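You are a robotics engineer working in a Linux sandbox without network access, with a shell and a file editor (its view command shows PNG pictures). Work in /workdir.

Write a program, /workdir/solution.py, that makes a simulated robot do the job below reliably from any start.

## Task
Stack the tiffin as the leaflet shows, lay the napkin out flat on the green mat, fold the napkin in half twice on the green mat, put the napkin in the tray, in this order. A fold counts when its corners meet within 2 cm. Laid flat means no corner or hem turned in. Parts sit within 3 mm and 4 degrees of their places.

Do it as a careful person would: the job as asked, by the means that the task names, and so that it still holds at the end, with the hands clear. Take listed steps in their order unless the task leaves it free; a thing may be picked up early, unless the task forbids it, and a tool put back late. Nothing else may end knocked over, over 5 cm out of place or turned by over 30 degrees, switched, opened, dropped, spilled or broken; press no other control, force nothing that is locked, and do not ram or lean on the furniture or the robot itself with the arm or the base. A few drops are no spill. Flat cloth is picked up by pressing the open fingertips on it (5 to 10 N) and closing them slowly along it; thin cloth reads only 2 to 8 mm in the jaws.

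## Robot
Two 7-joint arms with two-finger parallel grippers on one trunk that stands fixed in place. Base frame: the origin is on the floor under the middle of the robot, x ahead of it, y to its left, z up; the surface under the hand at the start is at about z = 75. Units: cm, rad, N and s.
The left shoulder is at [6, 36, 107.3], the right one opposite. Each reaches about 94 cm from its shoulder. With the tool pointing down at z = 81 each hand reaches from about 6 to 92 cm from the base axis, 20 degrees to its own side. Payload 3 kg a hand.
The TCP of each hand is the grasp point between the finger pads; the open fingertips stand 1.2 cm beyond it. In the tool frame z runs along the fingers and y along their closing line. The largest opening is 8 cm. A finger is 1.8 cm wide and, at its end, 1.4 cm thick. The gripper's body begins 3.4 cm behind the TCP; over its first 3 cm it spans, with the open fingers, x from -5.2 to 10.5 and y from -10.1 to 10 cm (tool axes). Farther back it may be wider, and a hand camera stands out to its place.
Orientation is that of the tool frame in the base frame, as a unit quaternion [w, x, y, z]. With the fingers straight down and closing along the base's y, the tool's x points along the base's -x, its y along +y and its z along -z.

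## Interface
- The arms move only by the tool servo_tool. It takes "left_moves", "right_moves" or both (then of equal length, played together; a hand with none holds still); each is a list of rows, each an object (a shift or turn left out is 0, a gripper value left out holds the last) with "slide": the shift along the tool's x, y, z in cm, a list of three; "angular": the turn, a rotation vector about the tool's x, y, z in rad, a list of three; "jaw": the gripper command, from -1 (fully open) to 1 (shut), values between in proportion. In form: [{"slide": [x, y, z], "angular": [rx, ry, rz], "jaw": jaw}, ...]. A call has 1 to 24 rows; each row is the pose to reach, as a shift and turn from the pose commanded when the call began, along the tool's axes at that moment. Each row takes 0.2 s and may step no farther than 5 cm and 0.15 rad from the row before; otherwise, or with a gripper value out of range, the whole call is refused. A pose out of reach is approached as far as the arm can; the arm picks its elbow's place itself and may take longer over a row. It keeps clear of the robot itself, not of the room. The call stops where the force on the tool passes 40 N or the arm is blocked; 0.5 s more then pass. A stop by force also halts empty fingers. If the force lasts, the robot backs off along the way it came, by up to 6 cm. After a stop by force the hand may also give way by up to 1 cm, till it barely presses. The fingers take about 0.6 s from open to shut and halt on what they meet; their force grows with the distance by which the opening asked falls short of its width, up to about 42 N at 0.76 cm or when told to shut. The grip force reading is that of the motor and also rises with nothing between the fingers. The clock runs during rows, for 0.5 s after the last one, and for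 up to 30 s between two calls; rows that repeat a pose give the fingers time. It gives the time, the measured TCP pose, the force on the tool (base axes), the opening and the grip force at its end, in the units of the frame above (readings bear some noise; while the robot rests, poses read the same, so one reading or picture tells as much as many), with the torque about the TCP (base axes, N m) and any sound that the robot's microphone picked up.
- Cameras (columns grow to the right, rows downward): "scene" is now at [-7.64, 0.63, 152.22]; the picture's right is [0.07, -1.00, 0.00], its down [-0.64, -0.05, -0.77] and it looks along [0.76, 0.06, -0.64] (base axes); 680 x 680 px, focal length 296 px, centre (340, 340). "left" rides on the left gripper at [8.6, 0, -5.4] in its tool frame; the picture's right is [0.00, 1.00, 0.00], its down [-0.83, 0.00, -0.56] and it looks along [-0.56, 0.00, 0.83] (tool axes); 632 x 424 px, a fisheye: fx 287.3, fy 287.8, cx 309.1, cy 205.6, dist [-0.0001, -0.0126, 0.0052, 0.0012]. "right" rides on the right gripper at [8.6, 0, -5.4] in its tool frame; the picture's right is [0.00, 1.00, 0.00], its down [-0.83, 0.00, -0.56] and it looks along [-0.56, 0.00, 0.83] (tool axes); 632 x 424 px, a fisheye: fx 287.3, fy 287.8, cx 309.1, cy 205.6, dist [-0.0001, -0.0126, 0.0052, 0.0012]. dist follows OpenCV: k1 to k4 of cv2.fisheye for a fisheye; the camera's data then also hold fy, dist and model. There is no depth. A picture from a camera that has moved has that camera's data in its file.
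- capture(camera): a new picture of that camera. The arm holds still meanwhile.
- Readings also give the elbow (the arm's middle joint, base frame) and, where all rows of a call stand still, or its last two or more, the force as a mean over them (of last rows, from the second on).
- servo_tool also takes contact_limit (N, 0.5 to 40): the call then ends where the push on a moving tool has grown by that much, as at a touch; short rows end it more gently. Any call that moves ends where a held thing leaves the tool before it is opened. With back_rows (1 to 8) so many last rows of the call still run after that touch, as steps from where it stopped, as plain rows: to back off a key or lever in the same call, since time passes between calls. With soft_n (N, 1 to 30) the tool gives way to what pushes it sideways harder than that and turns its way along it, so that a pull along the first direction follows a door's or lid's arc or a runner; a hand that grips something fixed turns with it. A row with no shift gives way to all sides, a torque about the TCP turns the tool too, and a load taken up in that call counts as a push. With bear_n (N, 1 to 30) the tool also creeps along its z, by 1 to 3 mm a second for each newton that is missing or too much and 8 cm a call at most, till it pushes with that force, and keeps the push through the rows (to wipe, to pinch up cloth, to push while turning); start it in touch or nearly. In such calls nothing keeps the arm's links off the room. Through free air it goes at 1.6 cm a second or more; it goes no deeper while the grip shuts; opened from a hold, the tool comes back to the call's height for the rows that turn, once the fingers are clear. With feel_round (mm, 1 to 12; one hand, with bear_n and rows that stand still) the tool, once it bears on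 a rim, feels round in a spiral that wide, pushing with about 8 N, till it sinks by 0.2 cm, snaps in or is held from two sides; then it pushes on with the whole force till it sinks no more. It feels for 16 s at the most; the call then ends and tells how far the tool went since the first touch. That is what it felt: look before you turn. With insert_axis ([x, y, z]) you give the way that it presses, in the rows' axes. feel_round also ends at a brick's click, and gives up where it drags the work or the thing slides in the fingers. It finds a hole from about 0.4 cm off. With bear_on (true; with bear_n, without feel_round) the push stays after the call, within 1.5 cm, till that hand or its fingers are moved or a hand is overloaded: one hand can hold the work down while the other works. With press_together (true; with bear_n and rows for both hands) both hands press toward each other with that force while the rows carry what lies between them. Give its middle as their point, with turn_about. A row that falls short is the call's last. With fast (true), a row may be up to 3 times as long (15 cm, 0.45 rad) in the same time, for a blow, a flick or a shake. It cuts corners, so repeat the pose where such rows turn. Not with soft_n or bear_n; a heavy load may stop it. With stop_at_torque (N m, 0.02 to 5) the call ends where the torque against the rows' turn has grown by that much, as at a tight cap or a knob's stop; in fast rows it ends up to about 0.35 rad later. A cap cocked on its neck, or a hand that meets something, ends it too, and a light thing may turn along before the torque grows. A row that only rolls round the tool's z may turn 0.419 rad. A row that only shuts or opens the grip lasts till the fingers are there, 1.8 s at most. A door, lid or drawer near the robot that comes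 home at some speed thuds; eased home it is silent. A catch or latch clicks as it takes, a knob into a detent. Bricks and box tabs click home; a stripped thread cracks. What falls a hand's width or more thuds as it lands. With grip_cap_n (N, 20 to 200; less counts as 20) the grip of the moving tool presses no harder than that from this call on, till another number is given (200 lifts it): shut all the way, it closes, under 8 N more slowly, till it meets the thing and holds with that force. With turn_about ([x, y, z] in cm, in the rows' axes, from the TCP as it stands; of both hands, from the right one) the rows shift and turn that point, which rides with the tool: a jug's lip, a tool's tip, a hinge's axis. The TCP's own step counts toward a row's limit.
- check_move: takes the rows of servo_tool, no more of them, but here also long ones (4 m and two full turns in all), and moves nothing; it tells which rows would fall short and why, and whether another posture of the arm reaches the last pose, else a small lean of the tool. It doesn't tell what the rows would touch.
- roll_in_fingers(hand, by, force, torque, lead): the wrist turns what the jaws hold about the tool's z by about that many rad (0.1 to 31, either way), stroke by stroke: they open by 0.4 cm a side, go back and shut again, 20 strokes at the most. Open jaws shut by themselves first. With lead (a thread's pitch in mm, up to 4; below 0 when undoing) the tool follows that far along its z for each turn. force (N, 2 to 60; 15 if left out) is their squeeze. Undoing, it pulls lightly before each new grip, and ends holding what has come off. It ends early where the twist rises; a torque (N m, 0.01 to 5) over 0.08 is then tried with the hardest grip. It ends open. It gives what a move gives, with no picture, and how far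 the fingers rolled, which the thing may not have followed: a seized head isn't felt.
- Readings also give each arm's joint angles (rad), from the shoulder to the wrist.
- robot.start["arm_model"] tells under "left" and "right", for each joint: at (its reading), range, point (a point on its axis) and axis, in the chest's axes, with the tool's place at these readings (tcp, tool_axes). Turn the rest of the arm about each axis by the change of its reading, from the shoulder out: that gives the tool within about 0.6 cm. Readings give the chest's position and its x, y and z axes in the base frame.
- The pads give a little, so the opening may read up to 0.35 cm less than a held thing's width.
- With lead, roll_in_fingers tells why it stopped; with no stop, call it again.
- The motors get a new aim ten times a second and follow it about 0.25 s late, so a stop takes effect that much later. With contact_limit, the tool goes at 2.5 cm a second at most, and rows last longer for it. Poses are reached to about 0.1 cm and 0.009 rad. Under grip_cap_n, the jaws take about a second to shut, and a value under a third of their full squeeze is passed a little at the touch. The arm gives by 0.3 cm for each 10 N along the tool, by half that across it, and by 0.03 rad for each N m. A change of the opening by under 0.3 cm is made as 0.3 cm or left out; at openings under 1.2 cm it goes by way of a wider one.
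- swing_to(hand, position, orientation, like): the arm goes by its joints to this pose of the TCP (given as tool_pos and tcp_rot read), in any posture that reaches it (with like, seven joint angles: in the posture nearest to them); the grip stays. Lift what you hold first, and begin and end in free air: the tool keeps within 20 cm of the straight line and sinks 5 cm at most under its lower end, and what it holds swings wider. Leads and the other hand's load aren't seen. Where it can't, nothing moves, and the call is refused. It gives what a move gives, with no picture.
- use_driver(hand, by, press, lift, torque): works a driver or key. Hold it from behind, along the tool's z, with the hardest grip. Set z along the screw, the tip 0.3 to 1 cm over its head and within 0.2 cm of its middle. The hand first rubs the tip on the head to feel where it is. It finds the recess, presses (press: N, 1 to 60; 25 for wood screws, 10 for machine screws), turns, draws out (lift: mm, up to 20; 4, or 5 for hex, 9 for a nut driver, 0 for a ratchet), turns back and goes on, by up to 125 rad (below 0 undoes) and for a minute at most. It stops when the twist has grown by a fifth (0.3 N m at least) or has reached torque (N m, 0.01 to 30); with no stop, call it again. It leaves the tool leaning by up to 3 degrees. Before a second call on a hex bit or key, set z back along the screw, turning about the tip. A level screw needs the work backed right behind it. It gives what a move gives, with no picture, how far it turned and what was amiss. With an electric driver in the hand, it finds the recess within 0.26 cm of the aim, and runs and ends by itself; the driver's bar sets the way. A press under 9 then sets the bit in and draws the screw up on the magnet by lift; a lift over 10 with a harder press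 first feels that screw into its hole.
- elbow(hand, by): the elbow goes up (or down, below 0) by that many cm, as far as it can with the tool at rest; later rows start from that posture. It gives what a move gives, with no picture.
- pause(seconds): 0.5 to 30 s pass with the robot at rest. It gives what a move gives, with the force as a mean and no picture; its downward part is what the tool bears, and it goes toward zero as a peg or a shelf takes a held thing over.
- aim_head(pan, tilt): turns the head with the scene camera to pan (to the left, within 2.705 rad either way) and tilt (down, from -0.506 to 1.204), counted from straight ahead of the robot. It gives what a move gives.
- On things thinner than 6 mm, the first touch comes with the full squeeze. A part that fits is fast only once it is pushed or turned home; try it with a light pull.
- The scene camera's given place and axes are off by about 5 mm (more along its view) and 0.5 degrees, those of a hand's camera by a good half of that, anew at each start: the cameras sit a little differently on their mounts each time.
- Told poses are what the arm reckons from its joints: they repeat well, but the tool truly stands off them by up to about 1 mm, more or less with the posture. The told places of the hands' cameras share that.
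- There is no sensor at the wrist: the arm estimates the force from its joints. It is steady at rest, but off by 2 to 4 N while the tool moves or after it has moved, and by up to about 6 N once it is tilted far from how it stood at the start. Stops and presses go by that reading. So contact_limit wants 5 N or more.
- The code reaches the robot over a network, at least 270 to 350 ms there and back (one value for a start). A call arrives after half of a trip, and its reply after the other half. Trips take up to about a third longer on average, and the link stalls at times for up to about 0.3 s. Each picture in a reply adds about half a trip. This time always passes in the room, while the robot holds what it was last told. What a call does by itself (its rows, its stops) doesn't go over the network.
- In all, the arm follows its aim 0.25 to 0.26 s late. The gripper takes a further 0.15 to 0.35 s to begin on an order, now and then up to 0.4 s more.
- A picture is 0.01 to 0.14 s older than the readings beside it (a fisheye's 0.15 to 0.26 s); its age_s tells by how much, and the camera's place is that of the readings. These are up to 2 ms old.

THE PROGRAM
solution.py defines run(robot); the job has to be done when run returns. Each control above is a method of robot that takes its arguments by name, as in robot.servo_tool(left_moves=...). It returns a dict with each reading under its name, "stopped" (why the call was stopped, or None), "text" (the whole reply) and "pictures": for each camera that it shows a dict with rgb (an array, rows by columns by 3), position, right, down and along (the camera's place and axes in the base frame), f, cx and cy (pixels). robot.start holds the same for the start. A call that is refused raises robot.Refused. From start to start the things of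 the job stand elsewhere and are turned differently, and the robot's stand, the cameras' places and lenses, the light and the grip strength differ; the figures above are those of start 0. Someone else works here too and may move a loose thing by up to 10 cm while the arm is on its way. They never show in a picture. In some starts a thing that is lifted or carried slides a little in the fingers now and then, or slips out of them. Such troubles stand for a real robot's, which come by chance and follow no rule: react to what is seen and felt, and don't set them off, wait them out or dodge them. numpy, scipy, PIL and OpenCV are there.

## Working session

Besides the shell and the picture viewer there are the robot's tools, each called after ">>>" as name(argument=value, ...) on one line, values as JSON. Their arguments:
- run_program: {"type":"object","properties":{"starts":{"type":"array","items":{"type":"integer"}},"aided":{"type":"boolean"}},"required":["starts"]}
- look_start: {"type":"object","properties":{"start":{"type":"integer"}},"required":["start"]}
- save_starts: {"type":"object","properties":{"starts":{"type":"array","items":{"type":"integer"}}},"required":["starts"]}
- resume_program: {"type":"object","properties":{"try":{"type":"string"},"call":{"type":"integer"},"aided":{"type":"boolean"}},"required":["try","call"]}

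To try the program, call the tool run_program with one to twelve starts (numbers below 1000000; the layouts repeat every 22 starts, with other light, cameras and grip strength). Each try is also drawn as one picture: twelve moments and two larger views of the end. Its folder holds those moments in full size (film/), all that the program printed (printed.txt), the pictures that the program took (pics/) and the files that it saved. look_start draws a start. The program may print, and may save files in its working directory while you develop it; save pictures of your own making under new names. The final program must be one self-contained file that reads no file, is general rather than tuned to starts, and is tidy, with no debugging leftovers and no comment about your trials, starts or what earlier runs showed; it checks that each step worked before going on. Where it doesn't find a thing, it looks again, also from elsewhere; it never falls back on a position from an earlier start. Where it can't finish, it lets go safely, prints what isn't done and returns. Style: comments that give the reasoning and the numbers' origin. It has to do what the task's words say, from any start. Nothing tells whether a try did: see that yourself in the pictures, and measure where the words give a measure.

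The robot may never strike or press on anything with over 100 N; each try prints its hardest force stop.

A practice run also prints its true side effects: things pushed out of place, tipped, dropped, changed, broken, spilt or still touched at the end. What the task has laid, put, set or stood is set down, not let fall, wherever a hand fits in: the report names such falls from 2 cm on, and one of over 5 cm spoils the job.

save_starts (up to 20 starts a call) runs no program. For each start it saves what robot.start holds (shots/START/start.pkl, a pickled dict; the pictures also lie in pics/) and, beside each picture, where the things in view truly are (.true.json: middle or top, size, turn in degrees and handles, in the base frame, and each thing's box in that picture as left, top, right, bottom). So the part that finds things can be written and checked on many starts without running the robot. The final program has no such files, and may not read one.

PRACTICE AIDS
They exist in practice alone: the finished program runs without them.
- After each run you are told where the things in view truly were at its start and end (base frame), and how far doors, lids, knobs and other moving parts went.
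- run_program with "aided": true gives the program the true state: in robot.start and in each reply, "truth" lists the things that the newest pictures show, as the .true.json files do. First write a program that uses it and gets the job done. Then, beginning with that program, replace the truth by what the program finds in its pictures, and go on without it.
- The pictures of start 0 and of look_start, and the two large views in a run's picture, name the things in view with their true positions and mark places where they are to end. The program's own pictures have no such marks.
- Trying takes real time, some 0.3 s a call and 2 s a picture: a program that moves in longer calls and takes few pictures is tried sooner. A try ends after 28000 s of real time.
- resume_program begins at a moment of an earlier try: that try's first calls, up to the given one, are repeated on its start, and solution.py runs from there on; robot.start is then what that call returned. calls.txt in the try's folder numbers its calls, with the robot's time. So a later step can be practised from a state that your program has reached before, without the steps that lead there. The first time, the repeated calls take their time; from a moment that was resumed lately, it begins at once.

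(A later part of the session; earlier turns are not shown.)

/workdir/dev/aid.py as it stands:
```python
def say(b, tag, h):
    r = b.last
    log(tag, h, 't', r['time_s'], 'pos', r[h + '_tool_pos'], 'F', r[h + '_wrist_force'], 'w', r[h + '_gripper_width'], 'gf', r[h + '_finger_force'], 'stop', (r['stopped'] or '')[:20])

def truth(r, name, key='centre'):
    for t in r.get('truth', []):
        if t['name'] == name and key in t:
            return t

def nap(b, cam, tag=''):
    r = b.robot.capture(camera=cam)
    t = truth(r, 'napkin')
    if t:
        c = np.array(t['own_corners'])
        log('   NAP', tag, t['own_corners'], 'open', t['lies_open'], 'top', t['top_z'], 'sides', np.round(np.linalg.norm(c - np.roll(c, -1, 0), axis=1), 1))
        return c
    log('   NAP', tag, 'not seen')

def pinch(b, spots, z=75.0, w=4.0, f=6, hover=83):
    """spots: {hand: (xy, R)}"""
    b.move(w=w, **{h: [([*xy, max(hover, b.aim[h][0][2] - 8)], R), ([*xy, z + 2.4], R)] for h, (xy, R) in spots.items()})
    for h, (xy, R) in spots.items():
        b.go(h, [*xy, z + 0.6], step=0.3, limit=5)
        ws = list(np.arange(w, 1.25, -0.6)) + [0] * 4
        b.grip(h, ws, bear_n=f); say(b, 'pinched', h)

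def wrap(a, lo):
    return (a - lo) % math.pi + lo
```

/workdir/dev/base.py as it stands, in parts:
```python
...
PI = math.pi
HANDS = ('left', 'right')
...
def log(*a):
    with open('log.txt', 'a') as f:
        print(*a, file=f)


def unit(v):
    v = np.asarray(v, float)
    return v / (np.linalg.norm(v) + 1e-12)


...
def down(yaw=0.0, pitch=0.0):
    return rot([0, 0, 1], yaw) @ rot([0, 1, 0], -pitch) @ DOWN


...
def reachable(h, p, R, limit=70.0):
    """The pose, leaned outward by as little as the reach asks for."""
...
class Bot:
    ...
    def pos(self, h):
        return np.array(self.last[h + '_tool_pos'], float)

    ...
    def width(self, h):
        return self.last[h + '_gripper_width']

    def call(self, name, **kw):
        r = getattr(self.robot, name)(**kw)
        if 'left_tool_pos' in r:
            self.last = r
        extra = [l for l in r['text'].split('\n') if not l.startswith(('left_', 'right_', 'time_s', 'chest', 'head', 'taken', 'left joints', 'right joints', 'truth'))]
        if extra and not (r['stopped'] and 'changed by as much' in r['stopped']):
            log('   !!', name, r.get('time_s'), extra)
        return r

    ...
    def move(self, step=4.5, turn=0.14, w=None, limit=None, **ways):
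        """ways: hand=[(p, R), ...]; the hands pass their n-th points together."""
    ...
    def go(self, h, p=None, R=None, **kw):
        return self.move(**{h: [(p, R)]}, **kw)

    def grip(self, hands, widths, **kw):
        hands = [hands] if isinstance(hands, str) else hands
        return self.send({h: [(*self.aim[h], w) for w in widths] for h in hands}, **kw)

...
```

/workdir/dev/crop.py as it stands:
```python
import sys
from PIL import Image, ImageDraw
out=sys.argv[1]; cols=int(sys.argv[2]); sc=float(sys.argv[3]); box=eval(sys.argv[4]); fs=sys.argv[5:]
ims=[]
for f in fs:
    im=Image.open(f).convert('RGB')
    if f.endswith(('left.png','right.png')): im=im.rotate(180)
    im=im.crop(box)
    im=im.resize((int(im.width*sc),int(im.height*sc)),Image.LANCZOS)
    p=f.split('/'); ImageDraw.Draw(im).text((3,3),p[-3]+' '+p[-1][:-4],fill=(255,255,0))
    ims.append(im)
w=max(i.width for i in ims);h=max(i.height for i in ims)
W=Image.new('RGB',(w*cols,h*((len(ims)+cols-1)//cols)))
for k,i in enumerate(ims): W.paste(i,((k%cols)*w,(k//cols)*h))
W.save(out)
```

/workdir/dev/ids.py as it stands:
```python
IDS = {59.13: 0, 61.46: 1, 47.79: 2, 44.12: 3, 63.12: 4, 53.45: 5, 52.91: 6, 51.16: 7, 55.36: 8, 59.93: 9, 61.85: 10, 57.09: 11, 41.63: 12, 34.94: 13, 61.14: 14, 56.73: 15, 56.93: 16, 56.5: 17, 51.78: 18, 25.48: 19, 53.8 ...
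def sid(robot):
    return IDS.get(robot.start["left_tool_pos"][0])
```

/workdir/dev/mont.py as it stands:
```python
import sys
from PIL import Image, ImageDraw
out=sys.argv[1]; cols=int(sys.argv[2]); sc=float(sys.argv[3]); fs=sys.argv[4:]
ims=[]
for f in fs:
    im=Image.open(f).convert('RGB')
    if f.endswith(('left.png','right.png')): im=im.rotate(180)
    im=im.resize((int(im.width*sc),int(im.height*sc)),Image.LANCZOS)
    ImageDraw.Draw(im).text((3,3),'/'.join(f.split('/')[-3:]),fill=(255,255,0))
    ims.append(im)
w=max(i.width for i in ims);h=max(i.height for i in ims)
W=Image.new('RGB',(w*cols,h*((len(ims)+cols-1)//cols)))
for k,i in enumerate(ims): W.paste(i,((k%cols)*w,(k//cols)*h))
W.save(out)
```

View /workdir/v/a.png

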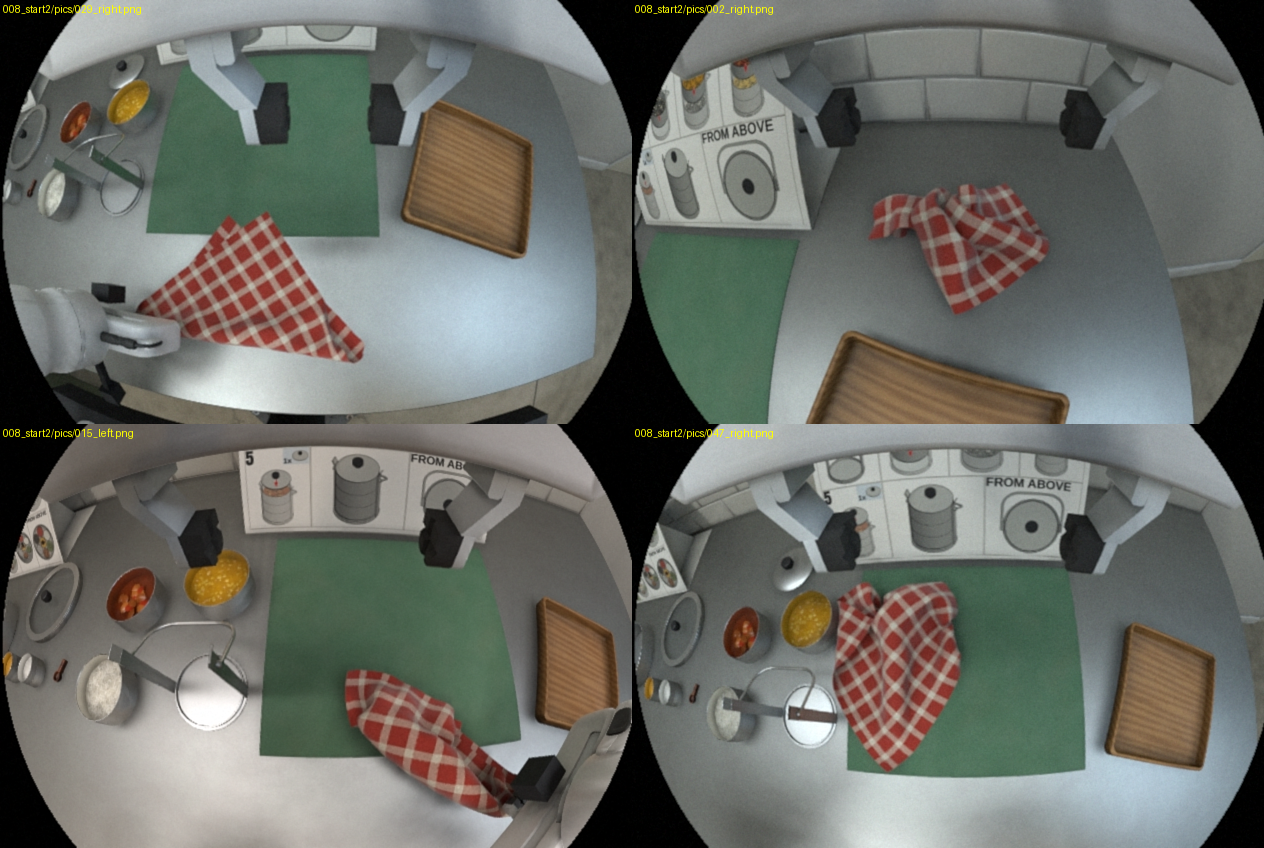

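```bash
cd /workdir && cat > dev/e6.py <<'EOF'
def run(robot):
    b = Bot(robot)
    h = 'right'; y0 = 2.5
    c = nap(b, h, 'triangle')
    k, j = 1, 0
    e1 = unit(c[k, :2] - c[j, :2])
    e2 = np.array([-e1[1], e1[0]])
    if e2[0] > 0: e2 = -e2
    yr = wrap(math.atan2(e1[1], e1[0]) - PI / 2, 0)
    log('corner', j, c[j], e1, yr)
    pinch(b, {h: (c[j, :2] + 2.2 * e1 + 1.0 * e2, down(yr))}, z=75.2, w=2.6)
    nap(b, h, 'pinched')
    R9 = down(PI / 2); R0 = down(0)
    two = lambda x, z: dict(left=reachable('left', [x, y0 + 11, z], R9), right=reachable(h, [x, y0 - 11.5, z], down(PI / 4)))
    path = lambda *pts: {k: [two(*p)[k] for p in pts] for k in HANDS}
    b.move(step=3, left=[(b.pos('left') + [0, 0, 12], None), two(56, 108)['left']], right=[(b.pos(h) + [0, 0, 12], None), two(56, 108)[h]])
    say(b, 'stretched', 'left'); say(b, 'stretched', h)
    b.call('pause', seconds=1)
    nap(b, 'scene', 'open')
    b.move(step=2, **path((80, 106), (56, 80), (53.5, 76.8)))
    b.grip(HANDS, [3] * 4)
    b.move(left=[([53, y0 + 11, 96], R9), ([40, y0 + 36, 104], R0)], right=[([53, y0 - 11.5, 96], None), reachable(h, [72, y0, 108], down(0, -0.37))])
    b.grip(h, [8] * 2)
    nap(b, h, 'flat')
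EOF
cat dev/base.py dev/aid.py dev/ids.py dev/e6.py > solution.py
```

```text
(no output)
```

>>> resume_program(try="008_start2", call=21, aided=true)

```text
start 2: the program ran to its end; ended at 82 s after 13 calls; force stops 2, the hardest at 40 N; side effects: none; picture: runs/009_start2/film.png
truly, at the start (base frame, cm): rice tin middle [56.4, 43.0, 77.3], turned -68.0 degrees; dal tin middle [72.5, 27.0, 77.3], turned -90.0 degrees; stew tin middle [70.7, 41.3, 77.3], turned -95.0 degrees; tiffin lid middle [84.5, 35.0, 76.7], turned -77.0 degrees; napkin middle [84.3, -33.9, 76.7], its own corners [[83.0, -24.0, 75.3], [88.5, -30.8, 75.1], [91.6, -40.3, 75.1], [76.8, -33.1, 75.1]], 26% lying open; green mat top [66.5, 2.5, 75.2], turned 90.0 degrees; tray top [59.4, -30.8, 75.5], turned -108.0 degrees; tray middle [59.4, -30.8, 76.4], turned -108.0 degrees; tiffin carrier middle [58.7, 27.0, 82.0], turned -90.0 degrees
truly, at the end (base frame, cm): rice tin middle [56.4, 43.0, 77.3], turned -68.0 degrees; dal tin middle [72.5, 27.0, 77.3], turned -90.0 degrees; stew tin middle [70.7, 41.3, 77.3], turned -95.0 degrees; tiffin lid middle [84.5, 35.0, 76.7], turned -77.0 degrees; napkin middle [44.1, 12.0, 75.8], its own corners [[52.4, 17.0, 75.3], [49.3, 27.0, 75.2], [54.4, 11.9, 75.3], [36.1, -3.4, 75.3]], 38% lying open; green mat top [66.5, 2.5, 75.2], turned 90.0 degrees; tray top [59.4, -30.8, 75.5], turned -108.0 degrees; tiffin leaflet middle [93.7, 4.5, 88.3], turned -90.0 degrees; tiffin carrier middle [58.7, 27.0, 82.0], turned -90.0 degrees; spice scoop middle [59.0, 58.0, 75.5], turned -20.0 degrees; salt cup middle [58.0, 66.5, 77.0], turned -90.0 degrees
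```

```bash
cd /workdir && cat runs/009_start2/log.txt; ls runs/009_start2/pics; python3 dev/mont.py v/a.png 2 1.0 $(ls runs/009_start2/pics/*_right.png runs/009_start2/pics/*_scene.png| tail -5)
```

```text
   NAP triangle [[53.2, 6.0, 75.3], [37.0, 19.6, 78.4], [53.8, 0.4, 75.3], [34.6, -12.5, 75.1]] open 0.5 top 78.4 sides [21.4 25.7 23.1 26.2]
corner 0 [53.2  6.  75.3] [-0.7658911   0.64297031] 0.8724261053088935
pinched right t 64.9 pos [50.97, 6.63, 76.53] F [-0.4, -0.8, 7.5] w 0.14 gf 1.7 stop 
   NAP pinched [[53.0, 6.3, 75.2], [37.0, 19.6, 78.4], [53.8, 0.3, 75.3], [34.6, -12.5, 75.1]] open 0.5 top 78.4 sides [21.1 25.8 23.1 26.3]
   !! servo_tool 68.1 ['stops so far: 1, the hardest at 40 N', 'stopped in row 10 (right hand): the force on the tool passed its limit at 40 N (the readings are from after the stop); the commanded pose is now the measured one']
stretched left t 68.1 pos [40.96, 17.77, 94.0] F [-0.5, -0.6, 0.4] w 0.17 gf 36.9 stop stopped in row 10 (r
stretched right t 68.1 pos [53.09, 2.64, 93.02] F [1.5, 0.8, -0.6] w 0.0 gf 32.7 stop stopped in row 10 (r
   !! pause 69.9 ['stops so far: 1, the hardest at 40 N']
   NAP open [[50.7, 15.5, 75.3], [40.9, 17.7, 95.0], [52.1, 9.6, 75.3], [35.2, -5.9, 75.2]] open 0.35 top 95.0 sides [22.1 24.1 22.9 26.4]
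   !! servo_tool 72.1 ['stops so far: 2, the hardest at 40 N', 'stopped in row 5 (left hand): the force on the tool passed its limit at 40 N (the readings are from after the stop); the commanded pose is now the measured one']
   !! servo_tool 74.3 ['stops so far: 2, the hardest at 40 N']
   !! servo_tool 79.4 ['stops so far: 2, the hardest at 40 N']
   !! servo_tool 81.8 ['stops so far: 2, the hardest at 40 N']
   NAP flat [[52.4, 17.0, 75.3], [49.3, 27.0, 75.2], [54.4, 11.9, 75.3], [36.1, -3.4, 75.3]] open 0.38 top 78.5 sides [10.5 15.9 23.9 26.1]
031_right.json
031_right.png
037_right.json
037_right.png
041_scene.json
041_scene.png
047_right.json
047_right.png
```

View /workdir/runs/009_start2/film.png

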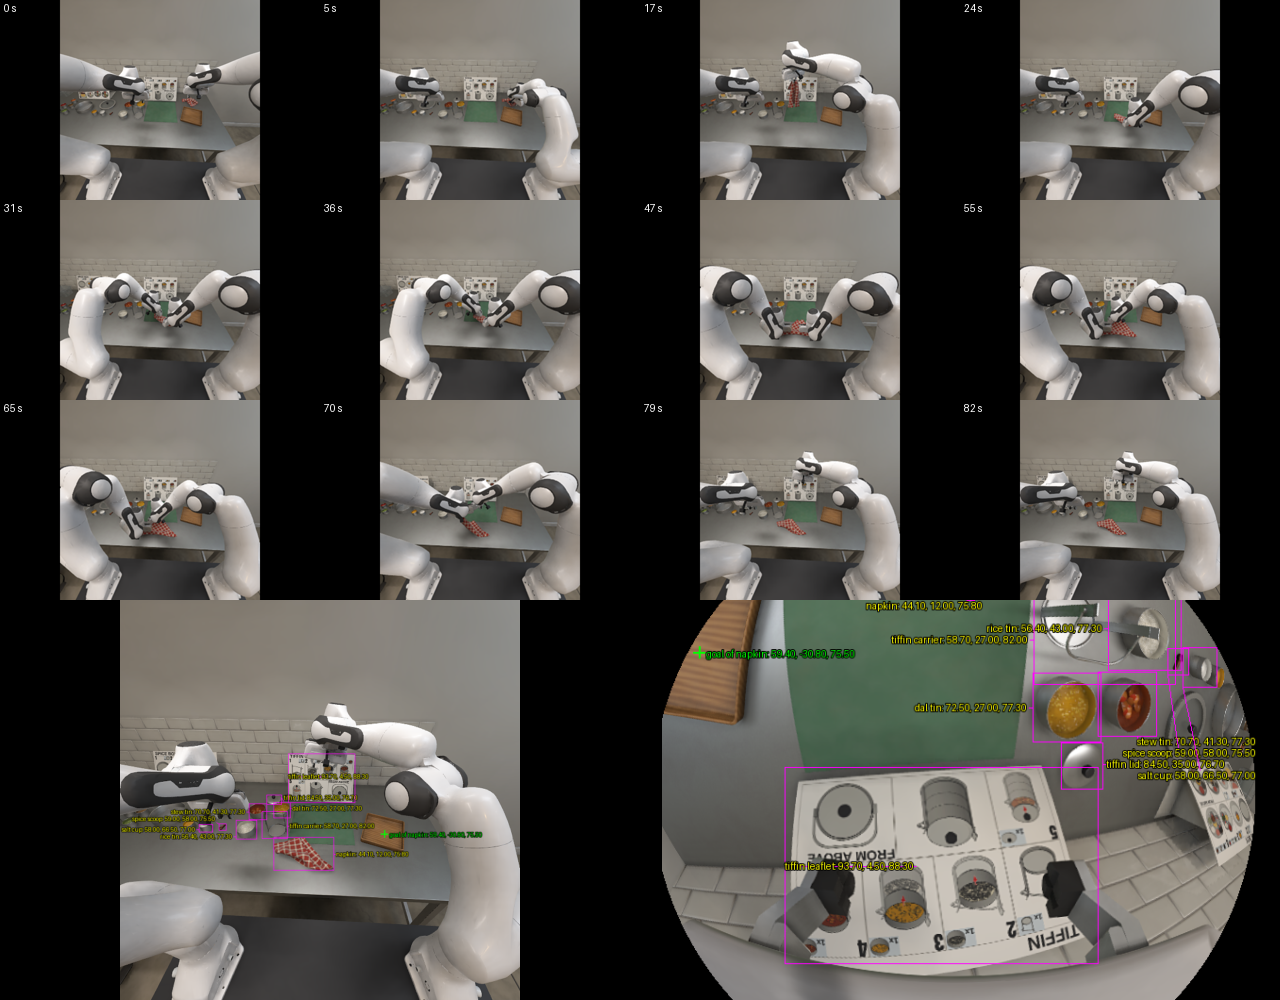

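```bash
cd /workdir && python3 dev/crop.py v/a.png 2 2.5 "(190,40,450,240)" runs/009_start2/pics/037_right.png runs/008_start2/pics/020_left.png; cat runs/009_start2/calls.txt | tail -15; cat runs/005_start0/log.txt runs/005_start0/printed.txt | cut -c1-220 | head -40
```

```text
20 49.1 s servo_tool
21 51.7 s servo_tool
22 52.0 s capture
23 55.4 s servo_tool
24 57.2 s servo_tool
25 64.9 s servo_tool
26 65.2 s capture
27 68.1 s servo_tool
28 69.9 s pause
29 70.2 s capture
30 72.1 s servo_tool
31 74.3 s servo_tool
32 79.4 s servo_tool
33 81.8 s servo_tool
34 82.2 s capture
   NAP  [[83.0, -24.0, 75.3], [88.5, -30.8, 75.1], [91.6, -40.3, 75.1], [76.8, -33.1, 75.1]] open 0.26 top 80.7 sides [ 8.7 10.  16.5 11. ]
touch t 12.3 pos [84.04, -25.27, 76.39] F [-0.5, -0.9, 2.5] T [0.12, 0.05, 0.2] w 4.0 gf 0.4 stop stopped in row 5 (right hand): the force on the tool changed by as much as was asked; the commanded pose now lies on the r
pinched t 16.6 pos [84.11, -25.26, 76.36] F [-0.5, -0.9, 7.2] T [0.24, 0.2, -0.01] w 0.84 gf 38.7 stop None
   NAP pinched [[83.6, -23.7, 76.5], [88.1, -30.6, 75.1], [91.6, -40.2, 75.1], [76.7, -33.2, 75.0]] open 0.25 top 80.7 sides [ 8.4 10.2 16.5 11.8]
up t 19.6 pos [83.92, -25.25, 83.59] F [-0.4, -1.4, 0.8] T [0.1, -0.08, 0.04] w 0.81 gf 38.0 stop None
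   NAP up [[83.5, -23.7, 83.7], [87.4, -29.5, 75.1], [91.6, -40.3, 75.1], [76.3, -33.3, 75.0]] open 0.26 top 84.0 sides [11.1 11.6 16.8 14.8]
up t 23.2 pos [70.18, -25.02, 111.73] F [0.0, -1.8, 0.6] T [0.35, 0.05, 0.07] w 0.81 gf 37.8 stop None
up t 25.5 pos [66.12, -5.09, 111.81] F [0.0, -1.3, 0.3] T [0.36, 0.0, 0.06] w 0.81 gf 37.2 stop None
   NAP hang [[65.7, -3.5, 111.9], [67.2, -3.1, 86.8], [69.8, -1.3, 75.3], [61.8, -5.4, 88.3]] open 0.1 top 112.2 sides [25.1 11.9 15.8 24. ]
   NAP hang [[65.7, -3.5, 111.9], [67.3, -2.8, 86.8], [69.8, -1.3, 75.3], [62.0, -5.5, 88.2]] open 0.11 top 112.1 sides [25.2 11.9 15.6 24.1]
   NAP hang [[65.7, -3.5, 111.9], [67.0, -3.0, 86.8], [69.8, -1.3, 75.3], [61.8, -5.7, 88.2]] open 0.11 top 112.1 sides [25.1 12.  15.8 24.1]
   NAP laid [[53.4, 13.5, 78.9], [70.6, -0.4, 75.3], [72.2, -3.1, 75.5], [68.2, -6.8, 75.3]] open 0.37 top 79.2 sides [22.4  3.1  5.5 25.4]
   NAP laid [[52.3, 13.3, 76.1], [70.6, -0.4, 75.3], [72.2, -3.1, 75.5], [68.2, -6.8, 75.3]] open 0.37 top 78.7 sides [22.9  3.1  5.5 25.6]cat: runs/005_start0/log.txt: No such file or directory
```

View /workdir/v/a.png

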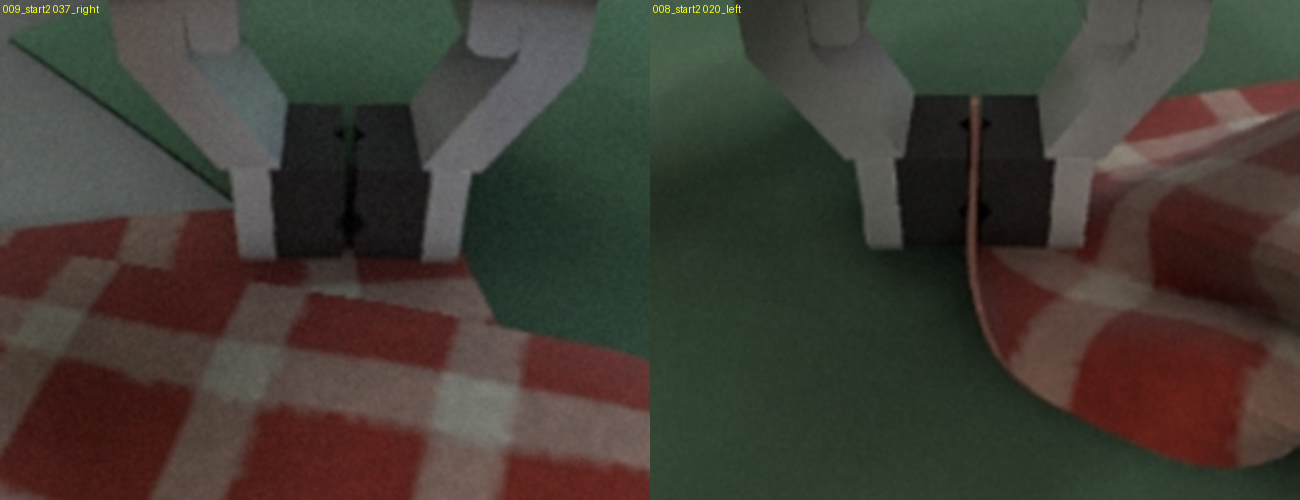

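```bash
cd /workdir && cat > dev/e7.py <<'EOF'
def run(robot):
    b = Bot(robot)
    h = 'right'; y0 = 2.5
    b.grip('left', [3] * 3)
    b.move(left=[(b.pos('left') + [0, 0, 10], None), ([40, 45, 104], down(0))])
    for (w, f, dist) in ((4, 8, 3.0), (4, 10, 3.0), (5, 8, 3.5), (6, 8, 4.0), (8, 8, 5.0)):
        c = nap(b, h, 'triangle')
        k, j = 1, 0
        e1 = unit(c[k, :2] - c[j, :2])
        e2 = np.array([-e1[1], e1[0]])
        if e2[0] > 0: e2 = -e2
        yr = wrap(math.atan2(e1[1], e1[0]) - PI / 2, 0)
        log('corner', w, f, c[j], e1, yr)
        xy = c[j, :2] + dist * e1 + 1.2 * e2
        b.move(w=w, right=[([*xy, 82], down(yr)), ([*xy, 77.6], down(yr))])
        b.go(h, [*xy, 75.8], step=0.3, limit=5); say(b, 'touch', h)
        b.grip(h, [w] * 3, bear_n=f); say(b, 'press', h)
        b.grip(h, list(np.arange(w, 1.25, -0.3)) , bear_n=f); say(b, 'half', h)
        nap(b, h, 'half')
        b.grip(h, [0] * 4, bear_n=f); say(b, 'pinched', h)
        b.go(h, b.pos(h) + [0, 0, 3]); say(b, 'up', h)
        nap(b, h, 'up')
        b.go(h, b.pos(h) + [0, 0, -2.5])
        b.grip(h, [w] * 3)
        b.go(h, b.pos(h) + [0, 0, 10])
EOF
cat dev/base.py dev/aid.py dev/ids.py dev/e7.py > solution.py
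```

```text
(no output)
```

>>> resume_program(try="008_start2", call=21, aided=true)

```text
start 2: the program ran to its end; ended at 165 s after 62 calls; force stops 2, the hardest at 40 N; side effects: none; picture: runs/010_start2/film.png
truly, at the start (base frame, cm): rice tin middle [56.4, 43.0, 77.3], turned -68.0 degrees; dal tin middle [72.5, 27.0, 77.3], turned -90.0 degrees; stew tin middle [70.7, 41.3, 77.3], turned -95.0 degrees; tiffin lid middle [84.5, 35.0, 76.7], turned -77.0 degrees; napkin middle [84.3, -33.9, 76.7], its own corners [[83.0, -24.0, 75.3], [88.5, -30.8, 75.1], [91.6, -40.3, 75.1], [76.8, -33.1, 75.1]], 26% lying open; green mat top [66.5, 2.5, 75.2], turned 90.0 degrees; tray top [59.4, -30.8, 75.5], turned -108.0 degrees; tray middle [59.4, -30.8, 76.4], turned -108.0 degrees; tiffin carrier middle [58.7, 27.0, 82.0], turned -90.0 degrees
truly, at the end (base frame, cm): rice tin middle [56.4, 43.0, 77.3], turned -68.0 degrees; dal tin middle [72.5, 27.0, 77.3], turned -90.0 degrees; stew tin middle [70.7, 41.3, 77.3], turned -95.0 degrees; tiffin lid middle [84.5, 35.0, 76.7], turned -77.0 degrees; napkin middle [40.7, 5.5, 75.6], its own corners [[49.8, 12.5, 75.1], [32.3, 21.4, 75.1], [53.4, 6.6, 75.3], [39.9, -11.8, 75.1]], 49% lying open; green mat top [66.5, 2.5, 75.2], turned 90.0 degrees; tray top [59.4, -30.8, 75.5], turned -108.0 degrees; tiffin carrier middle [58.7, 27.0, 82.0], turned -90.0 degrees; spice scoop middle [59.0, 58.0, 75.5], turned -20.0 degrees; salt cup middle [58.0, 66.5, 77.0], turned -90.0 degrees; turmeric cup middle [58.0, 75.5, 77.0], turned -90.0 degrees
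```

```bash
cd /workdir; cut -c1-130 runs/010_start2/log.txt; python3 dev/crop.py v/a.png 4 1.2 "(180,40,460,240)" $(ls runs/010_start2/pics/*_right.png | awk 'NR%3!=1')
```

```text
   NAP triangle [[53.2, 6.0, 75.3], [36.7, 21.7, 75.3], [53.8, 0.4, 75.3], [34.6, -12.5, 75.1]] open 0.51 top 77.6 sides [22.8 27.
corner 4 8 [53.2  6.  75.3] [-0.7244511  0.6893262] 0.8102377739015374
touch right t 61.2 pos [50.26, 7.16, 76.57] F [-0.1, 1.0, 0.1] w 4.0 gf 0.0 stop stopped in row 5 (ri
press right t 62.6 pos [50.27, 7.18, 76.53] F [-2.7, -1.3, 8.2] w 4.0 gf 0.0 stop 
   !! servo_tool 65.9 ['stopped in row 10 (right hand): the held thing left the tool; the commanded pose is now the measured one']
half right t 65.9 pos [50.28, 7.29, 76.58] F [0.3, 0.7, 1.0] w 1.2 gf 0.6 stop stopped in row 10 (r
   NAP half [[52.4, 6.9, 75.2], [37.5, 21.8, 75.3], [53.8, 1.3, 75.3], [34.9, -12.4, 75.1]] open 0.49 top 77.6 sides [21.1 26.2 23
pinched right t 72.8 pos [50.21, 7.44, 76.55] F [-2.5, 2.3, 7.8] w 0.34 gf 5.2 stop 
up right t 74.4 pos [50.31, 7.25, 79.2] F [1.0, -0.1, -1.2] w 0.19 gf 42.2 stop 
   NAP up [[51.3, 7.8, 76.6], [39.5, 22.1, 75.2], [53.9, 2.9, 75.3], [36.4, -12.2, 75.1]] open 0.46 top 79.2 sides [18.6 24.  23.1
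   NAP triangle [[52.4, 7.8, 75.3], [37.3, 22.2, 75.1], [54.1, 2.1, 75.3], [36.4, -12.3, 75.1]] open 0.48 top 77.6 sides [20.9 26.
corner 4 10 [52.4  7.8 75.3] [-0.72368188  0.69013371] 0.8091225249057552
touch right t 83.6 pos [49.53, 8.87, 76.54] F [0.2, 0.8, 0.8] w 3.98 gf 0.0 stop stopped in row 4 (ri
press right t 85.0 pos [49.54, 8.9, 76.5] F [-3.1, -2.4, 10.1] w 3.98 gf 0.0 stop 
   !! servo_tool 89.4 ['stopped in row 9 (right hand): the held thing left the tool; the commanded pose is now the measured one']
half right t 89.4 pos [49.86, 8.66, 76.54] F [0.0, -0.4, 1.5] w 1.43 gf 0.1 stop stopped in row 9 (ri
   NAP half [[51.8, 8.4, 75.2], [37.4, 22.2, 75.2], [54.0, 2.6, 75.3], [36.4, -12.3, 75.1]] open 0.48 top 77.6 sides [19.9 25.7 23
pinched right t 92.2 pos [50.03, 8.61, 76.52] F [-0.7, -5.4, 10.3] w 0.19 gf 42.5 stop 
up right t 93.3 pos [49.86, 8.67, 79.07] F [1.7, -0.3, -0.9] w 0.19 gf 41.3 stop 
   NAP up [[50.8, 9.3, 76.6], [37.3, 22.3, 75.2], [53.3, 4.3, 75.3], [36.9, -12.1, 75.1]] open 0.46 top 79.4 sides [18.8 24.1 23.2
   !! servo_tool 95.1 ['stops so far: 1, the hardest at 40 N', 'stopped in row 1 (right hand): the force on the tool passed its li
   !! servo_tool 97.0 ['stops so far: 1, the hardest at 40 N']
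   !! servo_tool 98.5 ['stops so far: 1, the hardest at 40 N']
   NAP triangle [[52.2, 7.9, 75.3], [36.9, 22.3, 75.2], [53.9, 3.1, 75.3], [36.9, -12.2, 75.1]] open 0.49 top 77.7 sides [21.  25.
corner 5 8 [52.2  7.9 75.3] [-0.72819999  0.6853647 ] 0.8156919233162236
   !! servo_tool 100.9 ['stops so far: 1, the hardest at 40 N']
touch right t 102.7 pos [48.84, 9.46, 76.58] F [0.0, -0.5, 0.1] w 4.99 gf 0.0 stop stopped in row 5 (ri
   !! servo_tool 104.2 ['stops so far: 1, the hardest at 40 N']
press right t 104.2 pos [48.85, 9.49, 76.53] F [-2.8, -3.9, 8.8] w 4.99 gf 0.1 stop 
   !! servo_tool 108.4 ['stops so far: 1, the hardest at 40 N']
half right t 108.4 pos [49.06, 9.37, 76.52] F [1.7, -3.1, 7.5] w 1.42 gf 2.3 stop 
   NAP half [[51.2, 9.1, 75.2], [36.4, 22.3, 75.2], [53.9, 3.3, 75.3], [36.9, -12.2, 75.1]] open 0.49 top 77.6 sides [19.8 25.8 23
   !! servo_tool 110.8 ['stops so far: 1, the hardest at 40 N']
pinched right t 110.8 pos [49.09, 9.36, 76.51] F [3.6, -0.9, 8.2] w 0.22 gf 41.1 stop 
   !! servo_tool 111.8 ['stops so far: 1, the hardest at 40 N']
up right t 111.8 pos [48.82, 9.36, 78.99] F [0.3, 0.7, -0.5] w 0.2 gf 42.1 stop 
   NAP up [[50.2, 9.8, 76.6], [38.0, 22.3, 75.1], [52.6, 6.2, 75.6], [37.7, -12.0, 75.1]] open 0.44 top 80.0 sides [17.5 21.7 23.5
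   !! servo_tool 113.3 ['stops so far: 1, the hardest at 40 N']
   !! servo_tool 115.8 ['stops so far: 1, the hardest at 40 N']
   !! servo_tool 117.2 ['stops so far: 1, the hardest at 40 N']
   NAP triangle [[50.2, 9.7, 75.0], [33.0, 21.7, 75.2], [53.2, 4.5, 75.3], [37.8, -12.4, 75.1]] open 0.49 top 77.6 sides [21.  26.
corner 6 8 [50.2  9.7 75. ] [-0.82012695  0.5721816 ] 0.9616328611341243
   !! servo_tool 119.2 ['stops so far: 1, the hardest at 40 N']
touch right t 120.9 pos [46.04, 11.07, 76.43] F [1.0, 0.3, 2.2] w 5.95 gf 0.1 stop stopped in row 5 (ri
   !! servo_tool 122.3 ['stops so far: 1, the hardest at 40 N']
press right t 122.3 pos [46.06, 11.1, 76.4] F [0.3, -0.5, 7.3] w 5.95 gf 0.0 stop 
   !! servo_tool 126.8 ['stops so far: 1, the hardest at 40 N']
half right t 126.8 pos [46.04, 11.14, 76.39] F [0.4, -0.6, 8.7] w 1.46 gf 2.7 stop 
   NAP half [[48.7, 11.3, 75.1], [36.6, 22.2, 75.1], [52.2, 6.6, 75.3], [38.1, -12.0, 75.1]] open 0.45 top 77.8 sides [16.3 22.1 2
   !! servo_tool 133.7 ['stops so far: 1, the hardest at 40 N']
pinched right t 133.7 pos [46.05, 11.13, 76.39] F [0.9, 0.8, 8.1] w 0.34 gf 9.8 stop 
   !! servo_tool 134.7 ['stops so far: 1, the hardest at 40 N']
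up right t 134.7 pos [46.0, 11.05, 78.98] F [-0.7, -0.5, -1.0] w 0.34 gf 9.3 stop 
   NAP up [[47.9, 12.1, 77.2], [37.1, 22.1, 75.1], [52.4, 7.1, 75.3], [38.4, -11.7, 75.1]] open 0.45 top 79.6 sides [14.9 21.4 23.
   !! servo_tool 136.2 ['stops so far: 1, the hardest at 40 N']
   !! servo_tool 138.4 ['stops so far: 1, the hardest at 40 N']
   !! servo_tool 139.8 ['stops so far: 1, the hardest at 40 N']
   NAP triangle [[50.2, 10.6, 75.1], [33.0, 21.4, 75.1], [53.8, 4.2, 75.3], [37.8, -12.3, 75.1]] open 0.5 top 77.6 sides [20.3 27.
corner 8 8 [50.2 10.6 75.1] [-0.84688999  0.53176813] 1.010109331812091
   !! servo_tool 141.7 ['stops so far: 1, the hardest at 40 N']
touch right t 143.6 pos [45.34, 12.2, 76.43] F [-0.7, 0.6, 0.2] w 7.99 gf 0.0 stop stopped in row 5 (ri
   !! servo_tool 145.0 ['stops so far: 1, the hardest at 40 N']
press right t 145.0 pos [45.32, 12.21, 76.41] F [-2.5, -0.2, 8.2] w 7.98 gf 0.1 stop 
   !! servo_tool 150.7 ['stops so far: 1, the hardest at 40 N']
half right t 150.7 pos [45.37, 12.28, 76.4] F [0.1, 0.3, 7.5] w 1.3 gf 1.0 stop 
   NAP half [[47.5, 12.7, 75.1], [37.2, 20.9, 75.1], [53.4, 6.3, 75.3], [39.3, -12.1, 75.1]] open 0.44 top 78.3 sides [13.2 21.8 2
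   !! servo_tool 157.6 ['stops so far: 1, the hardest at 40 N']
pinched right t 157.6 pos [45.4, 12.25, 76.4] F [0.1, -0.5, 9.2] w 0.48 gf 4.5 stop 
   !! servo_tool 159.1 ['stops so far: 1, the hardest at 40 N']
up right t 159.1 pos [45.28, 12.18, 78.94] F [0.4, 0.0, -0.6] w 0.24 gf 41.5 stop 
   NAP up [[46.8, 13.1, 77.0], [38.9, 21.4, 75.1], [52.8, 7.6, 75.3], [39.9, -11.8, 75.1]] open 0.43 top 80.9 sides [11.6 19.6 23.
   !! servo_tool 160.8 ['stops so far: 2, the hardest at 40 N', 'stopped in row 1 (right hand): the force on the tool passed its l
   !! servo_tool 163.1 ['stops so far: 2, the hardest at 40 N']
   !! servo_tool 164.6 ['stops so far: 2, the hardest at 40 N']
```

View /workdir/v/a.png

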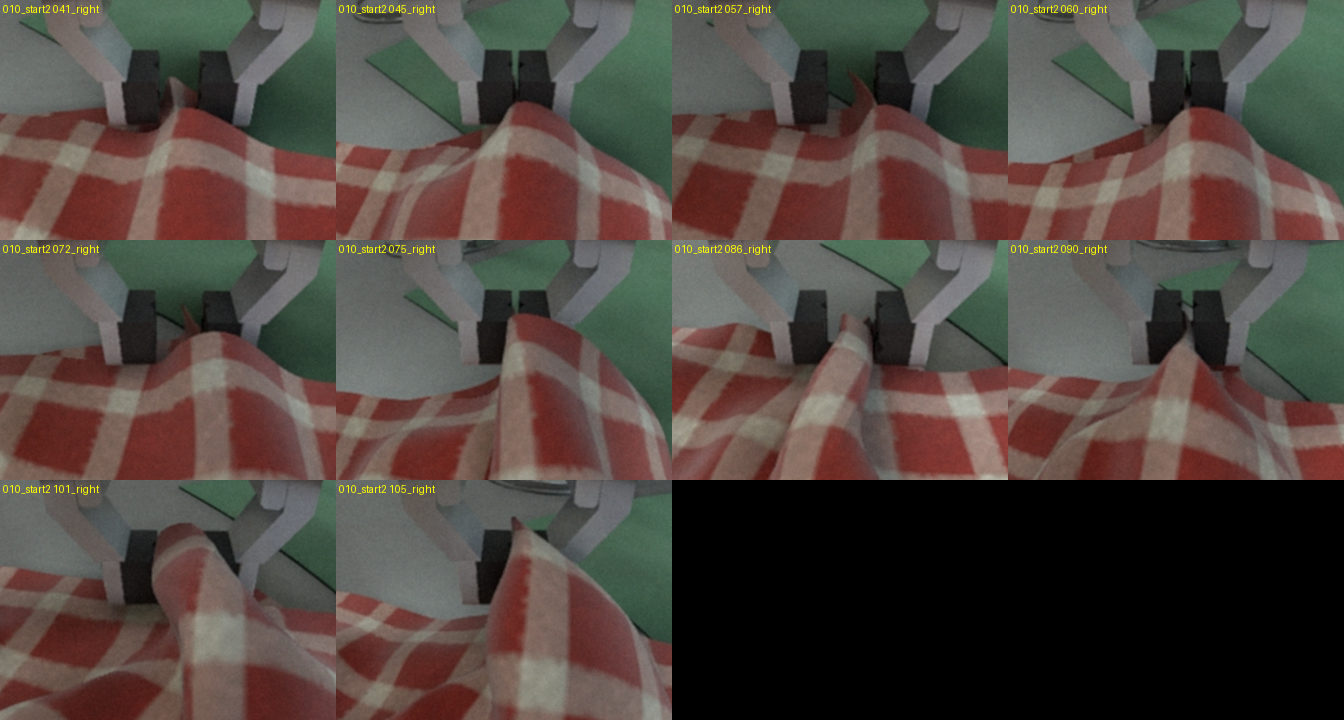

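```bash
cd /workdir && python3 - <<'EOF'
s=open('dev/base.py').read()
s=s.replace("'left joints', 'right joints', 'truth'))]","'left joints', 'right joints', 'truth', 'stops so far'))]")
open('dev/base.py','w').write(s)
s=open('dev/aid.py').read()
s=s[:s.index('def pinch')]+'''def pinch(b, spots, z=75.0, w=4.4, f=8, hover=83):
    """spots: {hand: (xy, R)}"""
    b.move(w=w, **{h: [([*xy, max(hover, b.aim[h][0][2] - 8)], R), ([*xy, z + 2.4], R)] for h, (xy, R) in spots.items()})
    for h, (xy, R) in spots.items():
        b.go(h, [*xy, z + 0.6], step=0.3, limit=5)
        for _ in range(4):
            ws = list(np.arange(b.width(h), 1.35, -0.5)) + [0] * 3
            b.grip(h, ws, bear_n=f); say(b, 'pinched', h)
            if b.last[h + '_finger_force'] > 20:
                break

def wrap(a, lo):
    return (a - lo) % math.pi + lo
'''
open('dev/aid.py','w').write(s)
EOF
cat > dev/e6.py <<'EOF'
def run(robot):
    b = Bot(robot)
    h = 'right'; y0 = 2.5
    c = nap(b, h, 'triangle')
    k, j = 1, 0
    e1 = unit(c[k, :2] - c[j, :2])
    e2 = np.array([-e1[1], e1[0]])
    if e2[0] > 0: e2 = -e2
    yr = wrap(math.atan2(e1[1], e1[0]) - PI / 2, 0)
    pinch(b, {h: (c[j, :2] + 2.8 * e1 + 1.1 * e2, down(yr))}, z=75.2, w=4.0)
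    R9 = down(PI / 2); R0 = down(0)
    b.move(step=3, left=[(b.pos('left') + [0, 0, 6], None), ([42, 22, 92], down(0))], right=[(b.pos(h) + [0, 0, 6], None), ([52, 3, 92], down(PI / 2))])
    two = lambda x, z: dict(left=reachable('left', [x, y0 + 10.5, z], R9), right=reachable(h, [x, y0 - 11.5, z], R9))
    path = lambda *pts: {k: [two(*p)[k] for p in pts] for k in HANDS}
    b.move(step=3, left=[([48, 18, 104], down(0))], right=[([52, -4, 104], R9)])
    b.move(step=3, **path((56, 108)))
    say(b, 'stretched', 'left'); say(b, 'stretched', h)
    b.call('pause', seconds=1)
    nap(b, 'scene', 'open')
    b.move(step=2, **path((78, 104), (57, 80), (54, 77.3)))
    b.grip(HANDS, [4] * 4)
    b.move(left=[([53, y0 + 11, 96], R9), ([40, y0 + 36, 104], R0)], right=[([53, y0 - 11.5, 96], None), reachable(h, [62, y0, 108], down(0, -0.37))])
    b.grip(h, [8] * 2)
    nap(b, h, 'flat')
EOF
cat dev/base.py dev/aid.py dev/ids.py dev/e6.py > solution.py
```

```text
(no output)
```

>>> resume_program(try="008_start2", call=21, aided=true)

```text
start 2: the program ran to its end; ended at 88 s after 15 calls; force stops 0; side effects: none; picture: runs/011_start2/film.png
truly, at the start (base frame, cm): rice tin middle [56.4, 43.0, 77.3], turned -68.0 degrees; dal tin middle [72.5, 27.0, 77.3], turned -90.0 degrees; stew tin middle [70.7, 41.3, 77.3], turned -95.0 degrees; tiffin lid middle [84.5, 35.0, 76.7], turned -77.0 degrees; napkin middle [84.3, -33.9, 76.7], its own corners [[83.0, -24.0, 75.3], [88.5, -30.8, 75.1], [91.6, -40.3, 75.1], [76.8, -33.1, 75.1]], 26% lying open; green mat top [66.5, 2.5, 75.2], turned 90.0 degrees; tray top [59.4, -30.8, 75.5], turned -108.0 degrees; tray middle [59.4, -30.8, 76.4], turned -108.0 degrees; tiffin carrier middle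 [58.7, 27.0, 82.0], turned -90.0 degrees
truly, at the end (base frame, cm): rice tin middle [56.4, 43.0, 77.3], turned -68.0 degrees; dal tin middle [72.5, 27.0, 77.3], turned -90.0 degrees; stew tin middle [70.7, 41.3, 77.3], turned -95.0 degrees; tiffin lid middle [84.5, 35.0, 76.7], turned -77.0 degrees; napkin middle [68.3, 12.2, 76.4], its own corners [[73.9, 6.4, 75.3], [52.4, 12.7, 76.8], [77.6, 9.7, 76.6], [62.3, 10.3, 75.3]], 36% lying open; green mat top [66.5, 2.5, 75.2], turned 90.0 degrees; tray top [59.4, -30.8, 75.5], turned -108.0 degrees; tiffin carrier middle [58.7, 27.0, 82.0], turned -90.0 degrees; tiffin leaflet middle [93.7, 4.5, 88.3], turned -90.0 degrees; spice scoop middle [59.0, 58.0, 75.5], turned -20.0 degrees; salt cup middle [58.0, 66.5, 77.0], turned -90.0 degrees
```

```bash
cd /workdir; cut -c1-170 runs/011_start2/log.txt; tail -1 runs/011_start2/calls.txt; python3 dev/mont.py v/a.png 2 0.9 $(ls runs/011_start2/pics/*.png | tail -2)
```

```text
   NAP triangle [[53.2, 6.0, 75.3], [37.0, 19.6, 78.4], [53.8, 0.4, 75.3], [34.6, -12.5, 75.1]] open 0.5 top 78.4 sides [21.4 25.7 23.1 26.2]
pinched right t 61.1 pos [50.46, 6.96, 76.54] F [0.8, -0.3, 8.0] w 0.0 gf 32.0 stop 
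stretched left t 69.0 pos [55.97, 13.07, 107.99] F [-0.4, -1.2, -1.0] w 0.17 gf 37.6 stop 
stretched right t 69.0 pos [56.15, -9.06, 107.47] F [0.1, 1.1, -1.5] w 0.0 gf 31.6 stop 
   NAP open [[51.8, 13.6, 83.7], [55.9, 13.0, 109.0], [60.9, 15.6, 83.7], [57.2, 7.7, 75.3]] open 0.15 top 109.0 sides [25.6 25.9 12.1 11.6]
   NAP flat [[73.9, 6.4, 75.3], [52.4, 12.7, 76.8], [77.6, 9.7, 76.6], [62.3, 10.3, 75.3]] open 0.36 top 79.2 sides [22.5 25.4 15.4 12.2]
36 88.1 s capture
```

View /workdir/v/a.png

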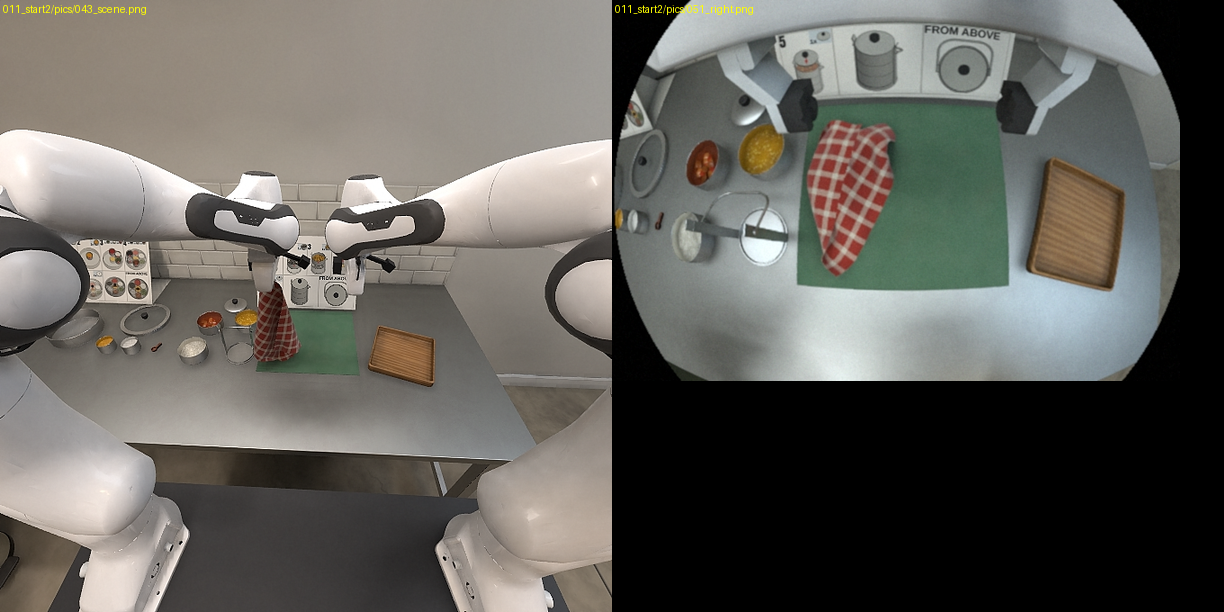

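```bash
cd /workdir && python3 - <<'EOF'
s=open('dev/aid.py').read()
s=s.replace("1.35, -0.5))","1.35, -0.3))[:20]").replace("w=4.4","w=5.5")
open('dev/aid.py','w').write(s)
s=open('dev/e6.py').read()
s=s.replace("c[j, :2] + 2.8 * e1 + 1.1 * e2, down(yr))}, z=75.2, w=4.0)","c[j, :2] + 3.6 * e1 + 1.2 * e2, down(yr))}, z=75.2, w=5.5)\n    if b.width(h) < 0.08: return")
s=s.replace("y0 - 11.5, z]","y0 - 10.5, z]")
open('dev/e6.py','w').write(s)
EOF
cat dev/base.py dev/aid.py dev/ids.py dev/e6.py > solution.py
```

```text
(no output)
```

>>> resume_program(try="008_start2", call=21, aided=true)

```text
start 2: the program ran to its end; ended at 92 s after 15 calls; force stops 0; side effects: none; picture: runs/012_start2/film.png
truly, at the start (base frame, cm): rice tin middle [56.4, 43.0, 77.3], turned -68.0 degrees; dal tin middle [72.5, 27.0, 77.3], turned -90.0 degrees; stew tin middle [70.7, 41.3, 77.3], turned -95.0 degrees; tiffin lid middle [84.5, 35.0, 76.7], turned -77.0 degrees; napkin middle [84.3, -33.9, 76.7], its own corners [[83.0, -24.0, 75.3], [88.5, -30.8, 75.1], [91.6, -40.3, 75.1], [76.8, -33.1, 75.1]], 26% lying open; green mat top [66.5, 2.5, 75.2], turned 90.0 degrees; tray top [59.4, -30.8, 75.5], turned -108.0 degrees; tray middle [59.4, -30.8, 76.4], turned -108.0 degrees; tiffin carrier middle [58.7, 27.0, 82.0], turned -90.0 degrees
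truly, at the end (base frame, cm): rice tin middle [56.4, 43.0, 77.3], turned -68.0 degrees; dal tin middle [72.5, 27.0, 77.3], turned -90.0 degrees; stew tin middle [70.7, 41.3, 77.3], turned -95.0 degrees; tiffin lid middle [84.5, 35.0, 76.7], turned -77.0 degrees; napkin middle [58.2, 1.0, 75.8], its own corners [[56.8, -7.8, 75.4], [52.0, 13.4, 75.2], [57.0, -5.4, 75.3], [70.2, -5.8, 75.3]], 48% lying open; green mat top [66.5, 2.5, 75.2], turned 90.0 degrees; tray top [59.4, -30.8, 75.5], turned -108.0 degrees; tiffin carrier middle [58.7, 27.0, 82.0], turned -90.0 degrees; spice scoop middle [59.0, 58.0, 75.5], turned -20.0 degrees; tiffin leaflet middle [93.7, 4.5, 88.3], turned -90.0 degrees; salt cup middle [58.0, 66.5, 77.0], turned -90.0 degrees
```

```bash
cd /workdir; cut -c1-170 runs/012_start2/log.txt; tail -1 runs/012_start2/calls.txt; python3 dev/mont.py v/a.png 2 0.9 $(ls runs/012_start2/pics/*.png | tail -2)
```

```text
   NAP triangle [[53.2, 6.0, 75.3], [37.0, 19.6, 78.4], [53.8, 0.4, 75.3], [34.6, -12.5, 75.1]] open 0.5 top 78.4 sides [21.4 25.7 23.1 26.2]
pinched right t 62.9 pos [49.78, 7.44, 76.52] F [-1.0, -0.1, 8.7] w 0.2 gf 41.5 stop 
   !! short right [52.  3. 92.] [51.62  3.44 91.66] 0.014562161530921252 [0.328, 0.384, 0.398, 2.011, -0.188, 0.78, -0.737]
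   !! short left [ 48.  18. 104.] [ 48.02  17.35 104.23] 0.011488998915200109 [0.246, -0.236, 0.166, 2.409, 0.054, 0.962, 0.38]
stretched left t 70.6 pos [55.77, 13.24, 107.88] F [-0.1, -8.9, -0.2] w 0.17 gf 37.6 stop 
stretched right t 70.6 pos [56.18, -7.92, 108.2] F [0.6, 10.6, -0.9] w 0.19 gf 40.3 stop 
   NAP open [[57.2, -6.7, 105.9], [55.8, 13.1, 108.9], [53.5, -5.6, 102.7], [54.1, -5.8, 84.8]] open 0.15 top 108.9 sides [20.1 19.8 17.9 21.3]
   !! short left [ 40.   38.5 104. ] [ 40.07  39.25 103.96] 0.01296129994064884 [0.553, -0.745, -0.618, 2.719, -0.461, 1.115, 0.278]
   NAP flat [[56.8, -7.8, 75.4], [52.0, 13.4, 75.2], [57.0, -5.4, 75.3], [70.2, -5.8, 75.3]] open 0.48 top 78.3 sides [21.7 19.5 13.2 13.5]
36 91.2 s capture
```

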